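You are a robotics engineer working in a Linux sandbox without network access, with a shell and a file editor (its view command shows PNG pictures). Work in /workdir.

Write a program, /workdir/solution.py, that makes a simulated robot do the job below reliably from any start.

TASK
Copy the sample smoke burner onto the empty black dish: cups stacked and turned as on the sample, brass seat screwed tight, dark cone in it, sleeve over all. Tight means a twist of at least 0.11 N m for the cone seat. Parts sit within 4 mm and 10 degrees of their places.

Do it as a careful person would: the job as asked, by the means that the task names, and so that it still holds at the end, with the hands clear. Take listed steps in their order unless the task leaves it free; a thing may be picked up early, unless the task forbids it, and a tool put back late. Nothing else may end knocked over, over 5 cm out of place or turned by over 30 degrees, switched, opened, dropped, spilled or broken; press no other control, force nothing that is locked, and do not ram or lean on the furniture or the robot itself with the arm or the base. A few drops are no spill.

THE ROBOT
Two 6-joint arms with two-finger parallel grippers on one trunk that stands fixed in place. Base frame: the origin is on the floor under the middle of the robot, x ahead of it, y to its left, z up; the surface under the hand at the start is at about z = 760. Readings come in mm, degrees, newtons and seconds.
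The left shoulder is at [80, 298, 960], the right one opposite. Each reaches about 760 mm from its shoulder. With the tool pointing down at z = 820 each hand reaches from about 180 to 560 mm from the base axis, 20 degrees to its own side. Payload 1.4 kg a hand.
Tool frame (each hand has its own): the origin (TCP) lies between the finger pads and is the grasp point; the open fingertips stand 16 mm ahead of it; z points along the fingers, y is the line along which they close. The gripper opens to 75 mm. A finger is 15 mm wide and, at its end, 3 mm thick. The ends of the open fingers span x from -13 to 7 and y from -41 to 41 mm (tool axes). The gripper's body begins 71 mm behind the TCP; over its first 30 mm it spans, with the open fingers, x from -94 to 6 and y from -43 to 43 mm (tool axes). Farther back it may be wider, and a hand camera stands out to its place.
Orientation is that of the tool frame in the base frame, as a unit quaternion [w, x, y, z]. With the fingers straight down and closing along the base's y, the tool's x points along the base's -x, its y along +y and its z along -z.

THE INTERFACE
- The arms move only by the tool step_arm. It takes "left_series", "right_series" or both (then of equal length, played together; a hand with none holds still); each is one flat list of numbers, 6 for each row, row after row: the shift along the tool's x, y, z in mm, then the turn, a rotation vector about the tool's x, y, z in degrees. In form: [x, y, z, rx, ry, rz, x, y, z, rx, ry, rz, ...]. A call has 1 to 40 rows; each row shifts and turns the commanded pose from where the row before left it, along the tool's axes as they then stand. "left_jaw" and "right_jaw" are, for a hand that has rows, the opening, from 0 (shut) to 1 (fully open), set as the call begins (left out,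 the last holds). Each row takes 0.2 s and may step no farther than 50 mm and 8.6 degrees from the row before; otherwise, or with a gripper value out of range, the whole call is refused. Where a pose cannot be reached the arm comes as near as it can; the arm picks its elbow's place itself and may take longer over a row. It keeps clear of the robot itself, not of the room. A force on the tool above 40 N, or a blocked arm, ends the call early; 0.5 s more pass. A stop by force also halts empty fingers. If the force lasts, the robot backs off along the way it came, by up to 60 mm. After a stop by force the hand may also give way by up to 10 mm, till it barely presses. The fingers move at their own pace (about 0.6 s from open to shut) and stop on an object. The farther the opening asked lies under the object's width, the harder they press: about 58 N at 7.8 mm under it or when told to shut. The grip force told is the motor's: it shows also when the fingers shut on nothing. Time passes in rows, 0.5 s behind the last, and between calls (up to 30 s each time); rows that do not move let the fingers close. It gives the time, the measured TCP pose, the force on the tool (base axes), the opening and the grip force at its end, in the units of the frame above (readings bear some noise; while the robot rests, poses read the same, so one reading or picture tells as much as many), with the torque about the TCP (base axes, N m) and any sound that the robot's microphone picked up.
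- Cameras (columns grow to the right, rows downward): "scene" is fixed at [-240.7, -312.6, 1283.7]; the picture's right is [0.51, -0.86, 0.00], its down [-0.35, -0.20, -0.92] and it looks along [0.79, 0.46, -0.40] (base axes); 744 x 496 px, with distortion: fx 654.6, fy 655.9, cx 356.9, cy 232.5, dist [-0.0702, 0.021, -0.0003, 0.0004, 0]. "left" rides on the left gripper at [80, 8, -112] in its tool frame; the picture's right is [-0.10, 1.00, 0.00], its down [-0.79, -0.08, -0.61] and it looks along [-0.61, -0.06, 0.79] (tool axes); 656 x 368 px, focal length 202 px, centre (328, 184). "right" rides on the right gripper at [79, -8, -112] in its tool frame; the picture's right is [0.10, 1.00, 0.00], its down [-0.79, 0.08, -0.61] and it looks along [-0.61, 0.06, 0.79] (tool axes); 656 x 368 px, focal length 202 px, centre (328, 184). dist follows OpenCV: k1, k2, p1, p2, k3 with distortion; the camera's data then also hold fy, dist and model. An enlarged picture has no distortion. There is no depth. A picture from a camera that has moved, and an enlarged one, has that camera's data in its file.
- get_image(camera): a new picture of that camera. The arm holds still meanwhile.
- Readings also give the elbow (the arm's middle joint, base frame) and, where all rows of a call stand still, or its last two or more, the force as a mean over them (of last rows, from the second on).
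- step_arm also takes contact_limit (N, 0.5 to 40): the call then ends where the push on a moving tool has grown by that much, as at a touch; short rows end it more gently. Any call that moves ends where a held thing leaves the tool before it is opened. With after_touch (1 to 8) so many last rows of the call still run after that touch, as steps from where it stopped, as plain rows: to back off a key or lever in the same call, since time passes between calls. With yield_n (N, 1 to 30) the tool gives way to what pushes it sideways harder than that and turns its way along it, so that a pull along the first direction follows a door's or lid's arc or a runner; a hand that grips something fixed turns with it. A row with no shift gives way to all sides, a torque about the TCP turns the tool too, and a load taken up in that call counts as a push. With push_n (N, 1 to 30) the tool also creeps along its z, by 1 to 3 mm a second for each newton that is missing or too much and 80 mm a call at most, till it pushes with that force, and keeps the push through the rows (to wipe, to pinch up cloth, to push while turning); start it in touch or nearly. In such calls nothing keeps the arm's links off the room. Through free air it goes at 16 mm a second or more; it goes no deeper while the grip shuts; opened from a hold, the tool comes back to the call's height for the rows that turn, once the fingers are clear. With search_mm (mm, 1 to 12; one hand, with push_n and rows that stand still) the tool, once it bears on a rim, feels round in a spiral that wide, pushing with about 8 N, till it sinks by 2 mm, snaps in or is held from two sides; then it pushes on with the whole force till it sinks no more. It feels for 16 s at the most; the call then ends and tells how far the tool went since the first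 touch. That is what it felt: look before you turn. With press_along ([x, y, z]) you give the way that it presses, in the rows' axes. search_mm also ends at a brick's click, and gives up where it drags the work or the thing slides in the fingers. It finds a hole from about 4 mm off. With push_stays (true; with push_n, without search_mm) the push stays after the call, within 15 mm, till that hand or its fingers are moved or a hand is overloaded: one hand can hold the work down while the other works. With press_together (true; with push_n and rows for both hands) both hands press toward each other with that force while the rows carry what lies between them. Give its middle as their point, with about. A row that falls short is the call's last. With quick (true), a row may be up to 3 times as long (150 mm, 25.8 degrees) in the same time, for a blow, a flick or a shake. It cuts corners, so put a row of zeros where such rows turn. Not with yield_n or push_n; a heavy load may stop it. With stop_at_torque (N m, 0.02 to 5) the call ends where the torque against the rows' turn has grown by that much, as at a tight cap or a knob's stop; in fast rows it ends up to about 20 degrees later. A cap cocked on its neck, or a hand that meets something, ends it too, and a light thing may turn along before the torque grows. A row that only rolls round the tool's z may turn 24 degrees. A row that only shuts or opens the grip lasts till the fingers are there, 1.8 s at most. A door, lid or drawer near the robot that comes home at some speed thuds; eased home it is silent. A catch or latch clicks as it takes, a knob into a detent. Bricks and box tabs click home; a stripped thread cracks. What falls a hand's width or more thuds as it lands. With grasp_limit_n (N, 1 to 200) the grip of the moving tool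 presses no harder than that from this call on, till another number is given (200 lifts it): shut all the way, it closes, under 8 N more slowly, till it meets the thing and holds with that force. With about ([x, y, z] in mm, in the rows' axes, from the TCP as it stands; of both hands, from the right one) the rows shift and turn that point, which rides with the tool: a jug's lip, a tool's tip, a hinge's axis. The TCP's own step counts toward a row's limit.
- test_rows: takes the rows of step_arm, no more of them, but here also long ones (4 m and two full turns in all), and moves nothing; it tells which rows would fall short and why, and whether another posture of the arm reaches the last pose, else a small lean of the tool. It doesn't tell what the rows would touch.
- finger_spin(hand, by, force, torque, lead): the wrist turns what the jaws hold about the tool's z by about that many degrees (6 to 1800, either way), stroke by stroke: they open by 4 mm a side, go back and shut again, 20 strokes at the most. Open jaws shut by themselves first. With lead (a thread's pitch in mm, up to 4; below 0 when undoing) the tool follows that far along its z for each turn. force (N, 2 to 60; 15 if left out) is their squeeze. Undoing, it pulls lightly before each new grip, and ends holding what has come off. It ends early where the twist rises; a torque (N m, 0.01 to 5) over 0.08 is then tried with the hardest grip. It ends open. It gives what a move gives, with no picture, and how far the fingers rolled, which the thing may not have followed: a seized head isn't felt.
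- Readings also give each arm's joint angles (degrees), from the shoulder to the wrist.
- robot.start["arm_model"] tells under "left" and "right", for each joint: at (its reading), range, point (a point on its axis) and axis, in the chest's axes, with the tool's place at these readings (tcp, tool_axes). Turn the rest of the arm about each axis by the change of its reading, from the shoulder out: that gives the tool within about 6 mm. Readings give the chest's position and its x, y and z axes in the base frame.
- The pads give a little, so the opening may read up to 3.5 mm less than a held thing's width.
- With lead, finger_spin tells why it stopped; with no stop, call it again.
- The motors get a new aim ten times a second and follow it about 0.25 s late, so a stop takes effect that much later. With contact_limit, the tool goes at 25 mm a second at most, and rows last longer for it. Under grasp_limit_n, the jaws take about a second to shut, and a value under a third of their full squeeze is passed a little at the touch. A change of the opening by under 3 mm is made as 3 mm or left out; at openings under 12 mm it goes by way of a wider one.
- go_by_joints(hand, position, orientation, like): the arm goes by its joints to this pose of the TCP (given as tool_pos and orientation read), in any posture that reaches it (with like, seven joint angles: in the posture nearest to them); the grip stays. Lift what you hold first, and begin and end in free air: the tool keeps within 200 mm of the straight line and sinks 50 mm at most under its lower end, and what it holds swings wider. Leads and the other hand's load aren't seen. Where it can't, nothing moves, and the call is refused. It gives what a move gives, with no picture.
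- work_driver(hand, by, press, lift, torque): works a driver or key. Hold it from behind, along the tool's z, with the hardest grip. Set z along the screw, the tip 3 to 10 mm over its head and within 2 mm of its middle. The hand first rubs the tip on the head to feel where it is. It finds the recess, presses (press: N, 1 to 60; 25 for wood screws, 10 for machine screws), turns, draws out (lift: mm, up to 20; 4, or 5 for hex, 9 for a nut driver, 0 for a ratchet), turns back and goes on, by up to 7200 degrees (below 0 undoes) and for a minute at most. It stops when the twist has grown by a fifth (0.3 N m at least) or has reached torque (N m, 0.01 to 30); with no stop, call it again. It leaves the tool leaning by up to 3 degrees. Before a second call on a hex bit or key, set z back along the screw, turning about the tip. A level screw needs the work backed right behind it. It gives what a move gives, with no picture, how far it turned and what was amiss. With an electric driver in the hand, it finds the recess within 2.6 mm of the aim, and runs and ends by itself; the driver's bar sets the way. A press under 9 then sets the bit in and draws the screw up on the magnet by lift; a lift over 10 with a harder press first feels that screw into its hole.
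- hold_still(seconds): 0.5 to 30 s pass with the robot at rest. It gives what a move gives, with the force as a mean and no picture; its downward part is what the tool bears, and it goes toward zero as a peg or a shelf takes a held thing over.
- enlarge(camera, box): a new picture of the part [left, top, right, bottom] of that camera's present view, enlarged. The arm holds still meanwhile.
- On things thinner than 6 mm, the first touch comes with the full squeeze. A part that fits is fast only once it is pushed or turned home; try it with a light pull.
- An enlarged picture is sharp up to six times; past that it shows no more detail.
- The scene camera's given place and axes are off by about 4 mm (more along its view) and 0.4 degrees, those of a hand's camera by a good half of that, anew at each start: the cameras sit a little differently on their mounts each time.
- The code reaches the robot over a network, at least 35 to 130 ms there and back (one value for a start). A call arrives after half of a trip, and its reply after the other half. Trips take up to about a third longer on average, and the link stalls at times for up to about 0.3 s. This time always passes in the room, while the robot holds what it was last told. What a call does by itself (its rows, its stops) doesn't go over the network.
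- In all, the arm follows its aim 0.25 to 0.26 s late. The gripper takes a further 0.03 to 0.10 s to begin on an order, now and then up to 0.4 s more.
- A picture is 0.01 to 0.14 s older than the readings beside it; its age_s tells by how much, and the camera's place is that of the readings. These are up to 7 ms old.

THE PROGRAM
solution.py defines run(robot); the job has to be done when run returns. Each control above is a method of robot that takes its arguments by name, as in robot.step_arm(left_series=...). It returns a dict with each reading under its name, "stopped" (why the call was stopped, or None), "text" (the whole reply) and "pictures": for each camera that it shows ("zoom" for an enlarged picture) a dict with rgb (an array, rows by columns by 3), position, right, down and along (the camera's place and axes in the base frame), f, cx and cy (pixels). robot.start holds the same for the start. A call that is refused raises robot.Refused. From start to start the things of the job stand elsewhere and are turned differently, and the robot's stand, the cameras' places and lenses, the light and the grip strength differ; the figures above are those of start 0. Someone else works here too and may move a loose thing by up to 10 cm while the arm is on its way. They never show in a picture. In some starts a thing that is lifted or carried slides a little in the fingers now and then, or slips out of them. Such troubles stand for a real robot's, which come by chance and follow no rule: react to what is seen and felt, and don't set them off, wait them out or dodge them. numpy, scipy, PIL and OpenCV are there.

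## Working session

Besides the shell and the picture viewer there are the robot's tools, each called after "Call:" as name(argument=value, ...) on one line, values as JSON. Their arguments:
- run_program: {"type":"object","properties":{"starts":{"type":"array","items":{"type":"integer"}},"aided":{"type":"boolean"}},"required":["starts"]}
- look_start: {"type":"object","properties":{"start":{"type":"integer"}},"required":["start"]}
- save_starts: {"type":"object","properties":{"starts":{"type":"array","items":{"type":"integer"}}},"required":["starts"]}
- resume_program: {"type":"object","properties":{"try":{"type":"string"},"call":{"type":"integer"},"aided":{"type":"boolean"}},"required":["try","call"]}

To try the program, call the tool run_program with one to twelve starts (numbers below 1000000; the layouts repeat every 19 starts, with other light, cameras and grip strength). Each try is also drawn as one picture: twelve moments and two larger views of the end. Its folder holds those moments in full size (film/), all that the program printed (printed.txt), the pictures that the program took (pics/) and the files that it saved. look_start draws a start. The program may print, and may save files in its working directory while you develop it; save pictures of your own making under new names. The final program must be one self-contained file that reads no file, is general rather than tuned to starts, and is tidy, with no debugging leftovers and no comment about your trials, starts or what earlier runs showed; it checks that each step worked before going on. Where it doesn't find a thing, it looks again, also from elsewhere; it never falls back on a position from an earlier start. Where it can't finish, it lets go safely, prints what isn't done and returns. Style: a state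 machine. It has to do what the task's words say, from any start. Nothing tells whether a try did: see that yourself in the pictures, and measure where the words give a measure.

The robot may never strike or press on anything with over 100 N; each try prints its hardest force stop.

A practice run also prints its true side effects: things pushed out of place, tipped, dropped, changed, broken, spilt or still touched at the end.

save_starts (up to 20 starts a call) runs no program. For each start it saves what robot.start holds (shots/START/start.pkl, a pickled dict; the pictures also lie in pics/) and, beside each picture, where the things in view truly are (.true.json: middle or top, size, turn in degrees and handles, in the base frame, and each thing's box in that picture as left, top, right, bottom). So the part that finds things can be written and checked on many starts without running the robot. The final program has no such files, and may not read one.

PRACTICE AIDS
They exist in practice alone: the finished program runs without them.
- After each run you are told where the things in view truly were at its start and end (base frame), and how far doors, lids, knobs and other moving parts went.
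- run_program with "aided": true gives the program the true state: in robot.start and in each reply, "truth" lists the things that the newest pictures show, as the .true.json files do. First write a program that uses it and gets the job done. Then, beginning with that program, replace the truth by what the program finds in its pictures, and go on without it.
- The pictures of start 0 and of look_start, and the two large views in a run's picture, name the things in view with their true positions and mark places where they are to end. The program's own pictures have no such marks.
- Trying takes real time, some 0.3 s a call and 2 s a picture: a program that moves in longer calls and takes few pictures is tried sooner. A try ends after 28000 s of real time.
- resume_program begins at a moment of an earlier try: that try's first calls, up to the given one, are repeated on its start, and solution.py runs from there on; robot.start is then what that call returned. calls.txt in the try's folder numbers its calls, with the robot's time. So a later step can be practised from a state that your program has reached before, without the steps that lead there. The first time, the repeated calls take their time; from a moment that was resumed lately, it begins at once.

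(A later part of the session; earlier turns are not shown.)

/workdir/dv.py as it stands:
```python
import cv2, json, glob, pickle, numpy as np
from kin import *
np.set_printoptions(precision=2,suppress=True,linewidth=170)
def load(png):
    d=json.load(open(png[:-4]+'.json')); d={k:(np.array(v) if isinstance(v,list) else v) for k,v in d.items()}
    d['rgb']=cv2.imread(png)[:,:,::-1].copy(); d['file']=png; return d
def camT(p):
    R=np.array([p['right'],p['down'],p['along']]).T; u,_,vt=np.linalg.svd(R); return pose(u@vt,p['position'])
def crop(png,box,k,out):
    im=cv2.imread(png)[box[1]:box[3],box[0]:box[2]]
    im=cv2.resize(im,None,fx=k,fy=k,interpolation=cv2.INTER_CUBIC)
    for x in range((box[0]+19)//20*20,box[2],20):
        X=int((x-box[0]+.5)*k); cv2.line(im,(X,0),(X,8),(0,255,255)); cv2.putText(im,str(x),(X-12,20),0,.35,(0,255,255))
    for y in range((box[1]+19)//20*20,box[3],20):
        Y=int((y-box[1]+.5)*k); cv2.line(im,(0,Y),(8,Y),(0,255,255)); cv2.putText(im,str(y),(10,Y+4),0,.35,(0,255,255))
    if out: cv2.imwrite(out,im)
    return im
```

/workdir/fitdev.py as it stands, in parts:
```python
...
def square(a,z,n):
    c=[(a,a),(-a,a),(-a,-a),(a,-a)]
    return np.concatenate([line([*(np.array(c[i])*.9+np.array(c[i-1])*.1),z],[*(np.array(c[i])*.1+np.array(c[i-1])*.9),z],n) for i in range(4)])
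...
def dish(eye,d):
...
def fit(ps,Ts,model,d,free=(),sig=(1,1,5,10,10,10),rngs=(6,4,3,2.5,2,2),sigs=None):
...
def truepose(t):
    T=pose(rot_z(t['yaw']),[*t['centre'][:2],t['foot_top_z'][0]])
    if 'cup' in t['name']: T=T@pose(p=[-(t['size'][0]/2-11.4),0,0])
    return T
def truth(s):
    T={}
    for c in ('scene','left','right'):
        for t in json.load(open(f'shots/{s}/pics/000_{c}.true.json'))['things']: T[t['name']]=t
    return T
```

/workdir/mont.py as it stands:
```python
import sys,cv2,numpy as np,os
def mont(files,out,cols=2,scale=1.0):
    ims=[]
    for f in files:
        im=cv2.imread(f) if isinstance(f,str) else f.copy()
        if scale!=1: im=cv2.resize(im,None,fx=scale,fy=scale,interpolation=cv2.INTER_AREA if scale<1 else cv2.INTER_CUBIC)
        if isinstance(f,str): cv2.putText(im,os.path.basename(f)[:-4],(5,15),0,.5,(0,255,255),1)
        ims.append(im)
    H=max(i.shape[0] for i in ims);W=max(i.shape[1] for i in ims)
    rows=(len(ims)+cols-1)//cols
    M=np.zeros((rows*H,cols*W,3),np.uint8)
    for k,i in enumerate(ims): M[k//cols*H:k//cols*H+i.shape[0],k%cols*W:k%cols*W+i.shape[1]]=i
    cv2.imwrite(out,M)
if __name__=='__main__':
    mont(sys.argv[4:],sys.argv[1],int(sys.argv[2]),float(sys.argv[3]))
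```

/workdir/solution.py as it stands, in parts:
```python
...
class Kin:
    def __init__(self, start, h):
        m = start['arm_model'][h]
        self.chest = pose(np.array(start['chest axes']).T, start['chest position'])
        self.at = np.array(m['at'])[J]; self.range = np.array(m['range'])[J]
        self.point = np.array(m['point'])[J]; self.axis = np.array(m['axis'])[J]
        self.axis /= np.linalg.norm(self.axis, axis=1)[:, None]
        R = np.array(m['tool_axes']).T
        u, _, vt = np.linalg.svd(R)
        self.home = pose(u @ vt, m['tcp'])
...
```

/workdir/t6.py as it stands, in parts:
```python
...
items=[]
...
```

View /workdir/v/a.png

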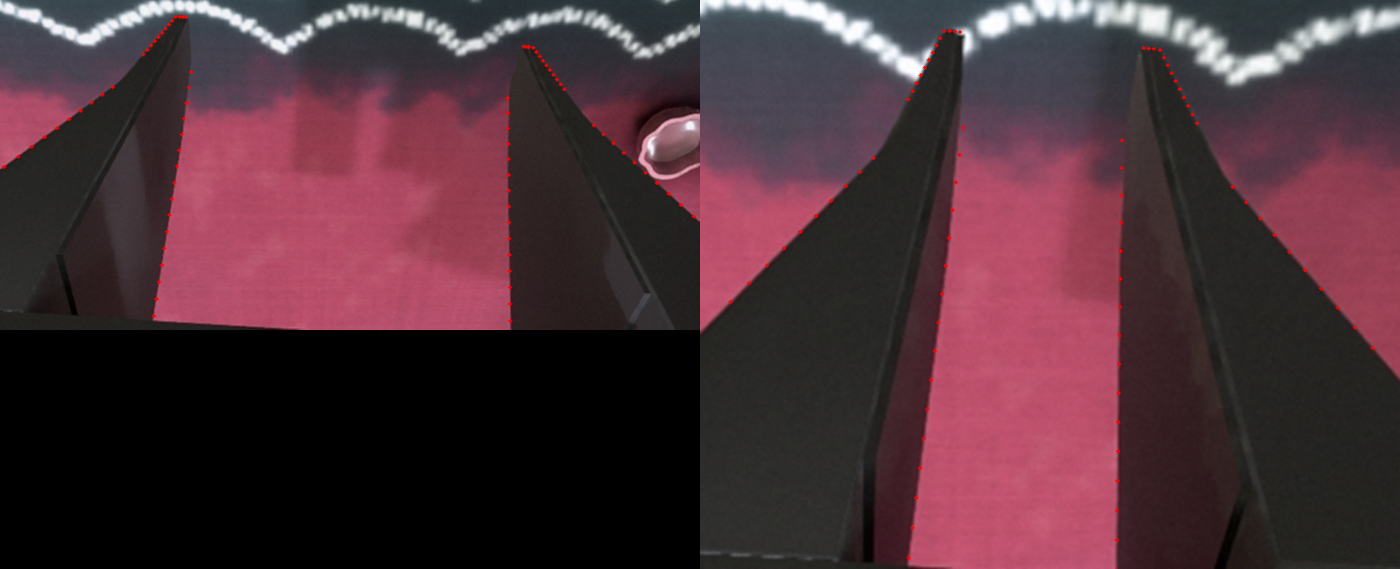

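```bash
cd /workdir
cat > p1_geom.py <<'E'
"""Builds a copy of the sample smoke burner on the empty dish.

Lengths are in mm and angles in degrees; poses are 4 x 4 matrices. A thing's frame stands at the middle
of its foot with z up; for a cup that is the foot of its hub, and x points to its leaf.
"""
import itertools
from dataclasses import dataclass, field

import cv2
import numpy as np
from scipy.optimize import least_squares
from scipy.spatial.transform import Rotation

# ---------------------------------------------------------------------------------------------------
# The things
# ---------------------------------------------------------------------------------------------------

TABLE = 760.0
DISH_RADIUS, DISH_INNER, DISH_HEIGHT, DISH_FLOOR = 67.0, 63.0, 17.0, 5.0
BOSS_RADIUS, BOSS_TOP = 12.0, 15.0
POST_HALF, POST_SHOULDER, STUD_RADIUS, POST_TOP = 4.0, 83.0, 3.0, 99.0
HUB_RADIUS, HUB_HEIGHT, HOLE_HALF, LEAF_HEIGHT = 11.0, 24.0, 4.3, 12.0
LEAVES = {"green cup": (29.5, 21.0), "teal cup": (26.5, 18.0), "pink cup": (23.5, 15.0)}  # offset, radius
SEAT_RADIUS, SEAT_INNER, SEAT_HEIGHT, SEAT_NECK, SEAT_FLOOR = 14.5, 11.1, 19.0, 7.0, 13.0
CONE_RADIUS, CONE_HEIGHT = 8.5, 31.5
SLEEVE_RADIUS, SLEEVE_WALL, SLEEVE_HEIGHT, SLEEVE_BAND = 58.2, 3.0, 140.0, 5.0
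PLINTH_HEIGHT, PLINTH_RADIUS = 26.0, 96.0
STACK_TOP = BOSS_TOP + len(LEAVES) * HUB_HEIGHT


# ---------------------------------------------------------------------------------------------------
# Poses and kinematics (all of it works on stacks of poses, too)
# ---------------------------------------------------------------------------------------------------

X, Y, Z = range(3)
inv = np.linalg.inv
norm = np.linalg.norm


def shift(x=0.0, y=0.0, z=0.0):
    step = np.stack(np.broadcast_arrays(x, y, z), -1)
    pose = np.tile(np.eye(4), step.shape[:-1] + (1, 1))
    pose[..., :3, 3] = step
    return pose


def spin(axis, degrees):
    angle = np.radians(np.asarray(degrees, float))
    pose = np.tile(np.eye(4), angle.shape + (1, 1))
    i, j = (axis + 1) % 3, (axis + 2) % 3
    pose[..., i, i] = pose[..., j, j] = np.cos(angle)
    pose[..., j, i], pose[..., i, j] = np.sin(angle), -np.sin(angle)
    return pose


def from_step(step):
    """The pose of a step: a shift followed by a rotation vector."""
    pose = shift(*step[:3])
    pose[:3, :3] = Rotation.from_rotvec(step[3:], degrees=True).as_matrix()
    return pose


def to_step(pose):
    return np.concatenate([pose[..., :3, 3], Rotation.from_matrix(pose[..., :3, :3]).as_rotvec(degrees=True)], -1)


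def carry(pose, points):
    return np.asarray(points) @ np.swapaxes(pose[..., :3, :3], -1, -2) + pose[..., None, :3, 3]


def wrap(angle, period=360.0):
    return (angle + period / 2) % period - period / 2


def bearing(vector):
    return np.degrees(np.arctan2(vector[..., 1], vector[..., 0]))


def heading(pose):
    return bearing(pose[..., :3, 0])


def lean(pose):
    return np.degrees(np.arccos(np.clip(pose[..., 2, 2], -1, 1)))


def upright(pose):
    return shift(*pose[:3, 3]) @ spin(Z, heading(pose))


def between(a, b, shares):
    """Poses along the straight way from a to b."""
    turn = to_step(inv(a) @ b)[3:]
    return np.array([shift(*(s * (b - a)[:3, 3])) @ a @ from_step(np.r_[0, 0, 0, s * turn]) for s in shares])


FINGERS_DOWN = spin(Y, 180)
JOINT_RANGE = np.array([[-148, 148], [-88, 118], [2, 175], [-88, 88], [-88, 88], [-118, 118]])
SHOULDER_OUT, UPPER_ARM, FOREARM, WRIST_LINK, CRANK, HAND = 20.0, 264.0, (245.0, 60.0), 74.0, 44.0, 166.3


def tool_pose(point, yaw, tilt):
    """Fingers down with the camera behind them, seen along yaw; tilt leans the fingertips forward."""
    return shift(*np.moveaxis(np.asarray(point, float), -1, 0)) @ spin(Z, yaw) @ spin(Y, -tilt) @ FINGERS_DOWN


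def forward(base, joints):
    """The poses of the wrist and of the tool."""
    q = np.moveaxis(np.asarray(joints, float), -1, 0)
    elbow = shift(*base) @ spin(Z, q[0]) @ shift(SHOULDER_OUT) @ spin(Y, q[1]) @ shift(z=UPPER_ARM)
    wrist = elbow @ spin(Y, q[2] - 90) @ shift(FOREARM[0], 0, FOREARM[1]) @ spin(Y, q[3] - 90)
    hand = wrist @ shift(z=-WRIST_LINK) @ spin(X, q[4]) @ spin(Z, q[5])
    return wrist, hand @ shift(-CRANK, 0, -HAND) @ FINGERS_DOWN


def inverse(base, tool):
    """The joint angles of a tool pose; out of reach, the elbow comes out beyond its range."""
    hand = tool @ FINGERS_DOWN @ shift(CRANK, 0, HAND)
    arm = hand[..., :3, 3] - base
    swing = bearing(arm)
    m = spin(Z, -swing) @ hand
    pitch = np.arctan2(m[..., 0, 2], m[..., 2, 2])
    out = norm(arm[..., :2], axis=-1) - SHOULDER_OUT + WRIST_LINK * np.sin(pitch)
    up = arm[..., 2] + WRIST_LINK * np.cos(pitch)
    fore = np.hypot(*FOREARM)
    bend = np.arccos(np.clip((out ** 2 + up ** 2 - UPPER_ARM ** 2 - fore ** 2) / (2 * UPPER_ARM * fore), -1, 1))
    shoulder = np.arctan2(out, up) - np.arctan2(fore * np.sin(bend), UPPER_ARM + fore * np.cos(bend))
    elbow = np.where(bend > 0.3, bend + np.arctan2(FOREARM[1], FOREARM[0]), -1.0)
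    rest = [shoulder, elbow, pitch + np.pi - shoulder - elbow, -np.arcsin(np.clip(m[..., 1, 2], -1, 1)),
            np.arctan2(m[..., 1, 0], m[..., 1, 1])]
    return np.stack([swing, *np.degrees(rest)], -1)


def joint_margin(joints):
    return np.minimum(joints - JOINT_RANGE[:, 0], JOINT_RANGE[:, 1] - joints).min(-1)


E
cat > p2_vision.py <<'E'
# ---------------------------------------------------------------------------------------------------
# Outlines: short pieces of a thing's edges (pairs of points), as seen from an eye in the thing's frame
# ---------------------------------------------------------------------------------------------------

CORNERS = np.array([[1, 1], [-1, 1], [-1, -1], [1, -1]])


def ring(radius, z, count, x=0.0):
    angle = np.linspace(0, 2 * np.pi, count, endpoint=False)[:, None] + [0, 0.01]
    return np.stack([x + radius * np.cos(angle), radius * np.sin(angle), z + 0 * angle], -1)


def line(a, b, count):
    share = ((np.arange(count) + 0.5) / count)[:, None] + [0, 0.01]
    return np.asarray(a, float) + share[..., None] * np.subtract(b, a)


def facing(pieces, eye, least=0.15):
    """The pieces of a ring on the side towards the eye, or with least below 0 on the other side."""
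    out, view = pieces[:, 0, :2], eye[:2] - pieces[:, 0, :2]
    share = (out * view).sum(1) / (norm(out, axis=1) * norm(view, axis=1))
    return pieces[share > least] if least > 0 else pieces[share < least]


def flanks(eye, r0, z0, r1, z1, count):
    """The two sides of a round body."""
    half = np.arccos(np.clip((r0 + (r1 - r0) * (eye[2] - z0) / (z1 - z0)) / norm(eye[:2]), -1, 1))
    angles = np.arctan2(eye[1], eye[0]) + np.array([-half, half])
    return np.concatenate([line([r0 * np.cos(a), r0 * np.sin(a), z0], [r1 * np.cos(a), r1 * np.sin(a), z1], count)
                           for a in angles])


def square_sides(half, z, count):
    return [line([*half * (0.9 * a + 0.1 * b), z], [*half * (0.1 * a + 0.9 * b), z], count)
            for a, b in zip(CORNERS, np.roll(CORNERS, -1, 0))]


def hidden_by(points, eye, radius, z0, z1):
    """Which points a cylinder around the z axis hides from the eye."""
    view = eye - points
    a, b = (view[:, :2] ** 2).sum(1) + 1e-9, (points[:, :2] * view[:, :2]).sum(1)
    root = np.sqrt(np.maximum(b * b - a * ((points[:, :2] ** 2).sum(1) - radius ** 2), 0))
    enter, leave = np.maximum((-b - root) / a, 1e-3), np.minimum((-b + root) / a, 1)
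    heights = points[:, 2] + np.stack([enter, leave]) * view[:, 2]
    return (leave > enter) & (heights.max(0) > z0) & (heights.min(0) < z1)


def unless_behind(pieces, eye, radius, z0, z1):
    return pieces[~hidden_by(pieces[:, 0], eye, radius, z0, z1)]


def dish_outline(eye):
    rings = [ring(DISH_RADIUS, DISH_HEIGHT, 60), ring(DISH_INNER, DISH_HEIGHT, 60), ring(BOSS_RADIUS, BOSS_TOP, 16)]
    parts = [unless_behind(np.concatenate(rings), eye, 6.5, 0, POST_TOP)]
    parts += [line([*POST_HALF * c, BOSS_TOP + 5], [*POST_HALF * c, POST_SHOULDER - 1], 20)
              for c in CORNERS if (c * eye[:2]).max() > POST_HALF]
    for side in square_sides(POST_HALF, POST_SHOULDER, 5):
        if side[2, 0, :2] @ eye[:2] > 0.3 * POST_HALF * norm(eye[:2]):
            parts.append(side)
    parts += [flanks(eye, STUD_RADIUS, 89, STUD_RADIUS, 97, 6), facing(ring(1.9, POST_TOP, 12), eye, -0.5)]
    return np.concatenate(parts)


def cup_outline(eye):
    return np.concatenate([ring(HUB_RADIUS, HUB_HEIGHT, 44), *square_sides(HOLE_HALF, HUB_HEIGHT, 7),
                           flanks(eye, HUB_RADIUS + 0.5, 14, HUB_RADIUS + 0.05, 23, 5)])


def seat_outline(eye):
    neck = unless_behind(facing(ring(9, 0, 24), eye), eye, SEAT_RADIUS + 0.5, SEAT_NECK, SEAT_HEIGHT)
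    return np.concatenate([ring(SEAT_RADIUS, SEAT_HEIGHT, 53), ring(SEAT_INNER, SEAT_HEIGHT, 41), neck,
                           facing(ring(SEAT_RADIUS, SEAT_NECK, 37), eye),
                           flanks(eye, SEAT_RADIUS + 0.2, SEAT_NECK, SEAT_RADIUS + 0.2, SEAT_HEIGHT - 1, 5)])


def cone_outline(eye):
    return np.concatenate([flanks(eye, 8.2, 4, 4.0, 27, 12), facing(ring(8.0, 1.0, 24), eye),
                           facing(ring(2.6, 30.6, 12), eye, -0.3)])


def sleeve_outline(eye):
    return np.concatenate([ring(SLEEVE_RADIUS, z, 60) for z in (SLEEVE_HEIGHT, SLEEVE_HEIGHT - SLEEVE_BAND)] +
                          [facing(ring(SLEEVE_RADIUS, z, 60), eye) for z in (0, SLEEVE_BAND)])


def finger_outline(gap):
    one = np.concatenate([line([5.8, 2.45, 14], [5.7, 5.75, -4], 10), line([5.85, 7.55, -14], [5.75, 18.6, -40], 10),
                          line([-5.5, -0.7, 12], [-45.65, 1.9, -30], 16), line([5.4, 0.3, 14], [5.4, 2.2, 14], 3)])
    one = one + [0, gap / 2, 0]
    return np.concatenate([one, one * [1, -1, 1]])


def gripper_hulls(gap):
    """Convex bodies, in the tool's frame, that cover what the hand's own camera sees of the gripper."""
    finger = np.array([[7, -1, 15], [7, 3.5, 15], [-6, -1.5, 15], [-75, 1, -60], [7, 1, -60], [7, 28, -55]])
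    finger = finger + [0, gap / 2, 0]
    wide = max(46, gap / 2 + 34)
    return [finger, finger * [1, -1, 1], np.array(list(itertools.product((-94, 7), (-wide, wide), (-140, -56))))]


def solids(name):
    """Cylinders (x, radius, bottom, top) that cover a thing."""
    if name in LEAVES:
        offset, radius = LEAVES[name]
        return [(0, HUB_RADIUS + 0.5, 0, HUB_HEIGHT), (offset, radius + 1.5, 0, LEAF_HEIGHT)]
    return {"seat": [(0, SEAT_RADIUS + 0.5, 0, SEAT_HEIGHT)],
            "cone": [(0, CONE_RADIUS, 0, 15), (0, 6.5, 15, CONE_HEIGHT)],
            "sleeve": [(0, SLEEVE_RADIUS, 0, SLEEVE_HEIGHT)],
            "dish": [(0, DISH_RADIUS, 0, DISH_HEIGHT), (0, 6, 0, POST_TOP)],
            "sample": [(0, PLINTH_RADIUS, -PLINTH_HEIGHT, DISH_HEIGHT),
                       (0, SLEEVE_RADIUS, 0, DISH_FLOOR + SLEEVE_HEIGHT)]}[name]


OUTLINES = {"dish": dish_outline, "seat": seat_outline, "cone": cone_outline, "sleeve": sleeve_outline,
            "sample": lambda eye: sleeve_outline(eye - [0, 0, DISH_FLOOR])[:120] + [0, 0, DISH_FLOOR],
            **{name: cup_outline for name in LEAVES}}


# ---------------------------------------------------------------------------------------------------
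# Pictures, and fitting outlines to them
# ---------------------------------------------------------------------------------------------------

def camera_pose(shot):
    pose = shift(*shot["position"])
    pose[:3, :3] = Rotation.from_matrix(np.stack([shot["right"], shot["down"], shot["along"]], 1)).as_matrix()
    return pose


class Picture:
    """A picture without distortion. The points that its methods take are in the camera's frame."""

    def __init__(self, rgb, focal, centre, covered=None):
        self.rgb, self.focal, self.centre = rgb, float(focal), np.asarray(centre, float)
        self.covered = np.zeros(rgb.shape[:2], np.uint8) if covered is None else covered
        self.tensor = None

    @classmethod
    def of(cls, shot):
        rgb, focal, centre = np.ascontiguousarray(shot["rgb"]), shot["f"], (shot["cx"] - 0.5, shot["cy"] - 0.5)
        if "dist" in shot:
            given, even = (np.array([[focal, 0, centre[0]], [0, fy, centre[1]], [0, 0, 1]])
                           for fy in (shot.get("fy", focal), focal))
            rgb = cv2.undistort(rgb, given, np.asarray(shot["dist"], float), None, even)
        return cls(rgb, focal, centre)

    def shrunk(self, factor):
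        if factor > 0.8:
            return self
        rgb, covered = (cv2.resize(image, None, fx=factor, fy=factor, interpolation=cv2.INTER_AREA)
                        for image in (self.rgb, self.covered))
        return Picture(rgb, self.focal * factor, (self.centre + 0.5) * factor - 0.5, covered)

    def project(self, points):
        return self.centre + self.focal * points[..., :2] / np.maximum(points[..., 2:], 1.0)

    def ray(self, pixel):
        return np.r_[(pixel - self.centre) / self.focal, 1.0]

    def cover(self, corners):
        cv2.fillConvexPoly(self.covered, cv2.convexHull(self.project(corners).round().astype(np.int32)), 255)

    @staticmethod
    def sample(image, pixels, outside=0):
        flat = pixels.reshape(-1, 2).astype(np.float32)
        rows = np.resize(flat, (len(flat) // 1000 + 1, 1000, 2))
        values = cv2.remap(image, rows, None, cv2.INTER_LINEAR, borderValue=outside)
        return values.reshape(-1, *image.shape[2:])[:len(flat)].reshape(pixels.shape[:-1] + image.shape[2:])

    def shows(self, pixels):
        return self.sample(self.covered, pixels, 255) < 64

    def contrast(self, pixels, normals):
        """How steeply the colour changes along the normals, and not across them."""
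        if self.tensor is None:
            image = cv2.GaussianBlur(16 * np.sqrt(self.rgb.astype(np.float32) + 8), (0, 0), 0.9)
            gx, gy = (cv2.Sobel(image, cv2.CV_32F, *order, scale=1 / 8) for order in ((1, 0), (0, 1)))
            self.tensor = np.dstack([(gx * gx - gy * gy).sum(2), 2 * (gx * gy).sum(2)])
            self.tensor[self.covered > 0] = 0
        tensor = self.sample(self.tensor, pixels)
        a, b = normals[:, :1], normals[:, 1:]
        return np.sqrt(np.maximum(tensor[..., 0] * (a * a - b * b) + tensor[..., 1] * 2 * a * b, 0))

    def trace(self, pieces):
        """The pixels and normals of an outline's pieces."""
        ends = self.project(pieces)
        along = ends[:, 1] - ends[:, 0]
        return ends[:, 0], along[:, ::-1] * [-1, 1] / (norm(along, axis=1)[:, None] + 1e-12)

    def edge_offsets(self, pixels, normals, reach):
        """How far along its normal the nearest clear edge lies from each pixel, and how clear it is."""
        steps = np.arange(-reach - 1, reach + 1.01, 0.5)
        strength = self.contrast(pixels[:, None] + steps[:, None] * normals[:, None], normals)
        inner = strength[:, 2:-2]
        peaks = (inner >= strength[:, 1:-3]) & (inner > strength[:, 3:-1]) & (inner > 1.2)
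        merit = peaks * inner / (inner + 6) * np.exp(-(steps[2:-2] / reach) ** 2)
        best, rows = merit.argmax(1) + 2, np.arange(len(pixels))
        before, peak, after = (strength[rows, best + k] for k in (-2, 0, 2))
        fine = np.clip((after - before) / (2 * np.maximum(2 * peak - before - after, 1e-3)), -0.6, 0.6)
        return steps[best] + fine, peaks.any(1) * peak / (peak + 3)


@dataclass
class Fit:
    pose: np.ndarray      # of the thing, in the camera's frame
    support: float        # the share of its visible outline that lies on edges
    count: int            # how many pieces of the outline were visible
    covariance: np.ndarray


def visible_pieces(outline, pose, blockers):
    """The outline in the camera's frame, without what the blockers (pose, radius, bottom, top) hide."""
    pieces = carry(pose, outline(inv(pose)[:3, 3]))
    for place, radius, z0, z1 in blockers:
        back = inv(place)
        pieces = pieces[~hidden_by(carry(back, pieces[:, 0]), back[:3, 3], radius, z0, z1)]
    return pieces


def refine(pictures, outline, pose, prior, spread, blockers, reaches):
    """Pulls the outline onto the edges of pictures from one place; spread is the prior's, per step axis."""
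    stiffness = np.diag(1 / np.square(np.asarray(spread, float)))
    for reach in reaches:
        pieces = visible_pieces(outline, pose, blockers)
        slopes, misses, weights = [], [], []
        for picture in pictures:
            shown = pieces[picture.shows(picture.project(pieces[:, 0]))]
            pixels, normals = picture.trace(shown)
            miss, weight = picture.edge_offsets(pixels, normals, reach)
            points = shown[:, 0]
            pull = np.c_[normals, -(normals * points[:, :2]).sum(1) / points[:, 2]] * picture.focal / points[:, 2:]
            pull, local = pull @ pose[:3, :3], carry(inv(pose), points)
            slopes.append(np.c_[pull, np.radians(np.cross(local, pull))])
            misses.append(miss)
            weights.append(weight)
        slope, miss, weight = (np.concatenate(part) for part in (slopes, misses, weights))
        step = np.zeros(6)
        for _ in range(4):
            trust = weight / (1 + ((miss - slope @ step) / (0.3 * reach)) ** 2) ** 2 / 0.8 ** 2
            normal = slope.T @ (trust[:, None] * slope) + stiffness
            step = np.linalg.solve(normal, slope.T @ (trust * miss) - stiffness @ to_step(inv(prior) @ pose))
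        pose = pose @ from_step(step)
    agrees = (np.abs(miss - slope @ step) < 1.0) * np.minimum(weight / 0.5, 1)
    return Fit(pose, agrees.sum() / max(len(agrees), 20), len(agrees), inv(normal))


def best_shifts(picture, pieces, reach, count):
    """The shifts (pixels) under which the outline best matches the edges, each with its score."""
    pixels, normals = picture.trace(pieces[::max(1, len(pieces) // 90)])
    steps = np.arange(-np.ceil(reach), np.ceil(reach) + 0.5)
    grid = np.stack(np.meshgrid(steps, steps), -1)
    strength = picture.contrast(pixels[:, None] + grid.reshape(-1, 2), normals)
    score = (strength / (strength + 6)).mean(0).reshape(grid.shape[:2]).astype(np.float32)
    peaks = np.argwhere(score >= cv2.dilate(score, np.ones((5, 5))))
    return sorted(((score[i, j], grid[i, j]) for i, j in peaks), key=lambda peak: -peak[0])[:count]


def fit_outline(pictures, outline, guesses, spread, blockers=(), tries=3):
    """Finds the thing near one of the guessed poses. The first picture shows the most of it."""
    first = pictures[0]
    extent = np.ptp(first.project(carry(guesses[0], outline(inv(guesses[0])[:3, 3])[:, 0])), axis=0).max()
    small = first.shrunk((150 if extent * guesses[0][2, 3] / first.focal > 80 else 60) / extent)
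    starts = []
    for guess in guesses:
        pieces = visible_pieces(outline, guess, blockers)
        if len(pieces) < 10:
            continue
        reach = np.clip(2.5 * spread[0] * small.focal / guess[2, 3], 3, 60)
        middle = pieces[:, 0].mean(0)
        for score, moved in best_shifts(small, pieces, reach, tries):
            ray = small.ray(small.project(middle) + moved)
            swing = np.degrees(np.cross(middle / norm(middle), ray / norm(ray)))
            starts.append((score, from_step(np.r_[0, 0, 0, swing]) @ guess, guess))
    fits = [Fit(guesses[0], 0.0, 0, np.eye(6) * 1e4)]
    for _, pose, guess in sorted(starts, key=lambda start: -start[0])[:tries + len(guesses) // 2]:
        pose = refine([small], outline, pose, guess, spread, blockers, (4, 3, 2, 2)).pose
        fits.append(refine(pictures, outline, pose, guess, spread, blockers, (4, 3, 2, 2, 2)))
    return max(fits, key=lambda fit: fit.support)


E
cat > t7.py <<'E'
exec(open('p1_geom.py').read()+open('p2_vision.py').read())
import fitdev as F, pickle, time
np.set_printoptions(precision=2,suppress=True,linewidth=170)
D=pickle.load(open('cal.pkl','rb')); out={}
for s,(st,rows) in D.items():
    W=F.truepose(F.truth(s)['burner dish']); o=[]
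    for h,q,Tt,true,g,f,T in rows:
        sh=F.load(f); p=Picture.of(sh); C=camera_pose(sh); 
        for hull in gripper_hulls(75): p.cover(carry(inv(C)@Tt,hull))
        t=time.time(); fit=fit_outline([p],dish_outline,[inv(C)@W],[12,12,12,3,3,3]); t=time.time()-t
        o.append('%.2f/%.2f'%(fit.support,g))
        base=np.array([60,300 if h=='left' else -300,960]); qq=inverse(base,Tt); assert abs(forward(base,qq)[1]-Tt).max()<1e-6
    print(s,' '.join(o),t,np.sqrt(np.diag(fit.covariance)),qq,q)
E
python3 t7.py; ls -la --time-style=full-iso runs/005*/calls.txt runs/005*/solution.py runs/004*/calls.txt
```

```text
0 0.93/0.92 0.96/0.93 0.96/0.89 0.95/0.94 0.97/0.92 0.97/0.95 0.88/0.76 0.93/0.90 0.96/0.57 0.96/0.87 0.91/0.90 0.95/0.71 0.96/0.83 0.95/0.94 0.94/0.89 0.89/0.83 0.92/0.76 0.93/0.92 0.92/0.91 0.98/0.78 0.88/0.85 0.91/0.81 0.77/0.32 0.84/0.75 0.05307412147521973 [0.59 0.27 0.49 0.14 0.17 1.48] [26.83 14.64 90.12 48.17 11.98 21.61] [ 26.8  14.6  90.1  48.2  78.1 -21.6]
9 0.94/0.65 0.93/0.88 0.92/0.85 0.44/0.36 0.87/0.75 0.67/0.65 0.87/0.73 0.91/0.77 0.96/0.70 0.94/0.84 0.84/0.74 0.80/0.34 0.98/0.96 0.92/0.91 0.59/0.22 0.65/0.46 0.83/0.75 0.40/0.84 0.52/0.29 0.62/0.33 0.57/0.82 0.93/0.93 0.93/0.93 0.88/0.86 0.05878162384033203 [0.34 0.12 0.37 0.11 0.16 1.54] [41.32 24.91 75.04 64.17  3.95 13.8 ] [ 41.4  25.   75.   64.2  86.1 -13.8]
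13 0.67/0.08 0.93/0.87 0.95/0.88 0.86/0.66 0.96/0.80 0.94/0.84 0.84/0.76 0.31/0.27 0.80/0.65 0.97/0.86 0.97/0.68 0.95/0.78 0.81/0.63 0.92/0.88 0.89/0.79 0.95/0.91 0.84/0.76 0.92/0.89 0.93/0.89 0.91/0.79 0.85/0.70 0.93/0.80 0.94/0.87 0.90/0.83 0.06177854537963867 [0.16 0.36 0.46 0.18 0.13 1.49] [ 48.69  25.57  68.18  71.71 -11.57 -38.96] [ 48.7  25.5  68.3  71.7 101.6  38.9]
-rw-r--r-- 1 agent agent 1107 1970-01-01 00:00:00.000000000 +0000 runs/004_start13/calls.txt
-rw-r--r-- 1 agent agent 1586 1970-01-01 00:00:00.000000000 +0000 runs/005_start0/calls.txt
-rw-r--r-- 1 agent agent 6375 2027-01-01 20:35:46.681849594 +0000 runs/005_start0/solution.py
-rw-r--r-- 1 agent agent 1586 1970-01-01 00:00:00.000000000 +0000 runs/005_start13/calls.txt
-rw-r--r-- 1 agent agent 6375 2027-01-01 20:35:46.476751545 +0000 runs/005_start13/solution.py
-rw-r--r-- 1 agent agent 1586 1970-01-01 00:00:00.000000000 +0000 runs/005_start9/calls.txt
-rw-r--r-- 1 agent agent 6375 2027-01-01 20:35:45.426462552 +0000 runs/005_start9/solution.py
```

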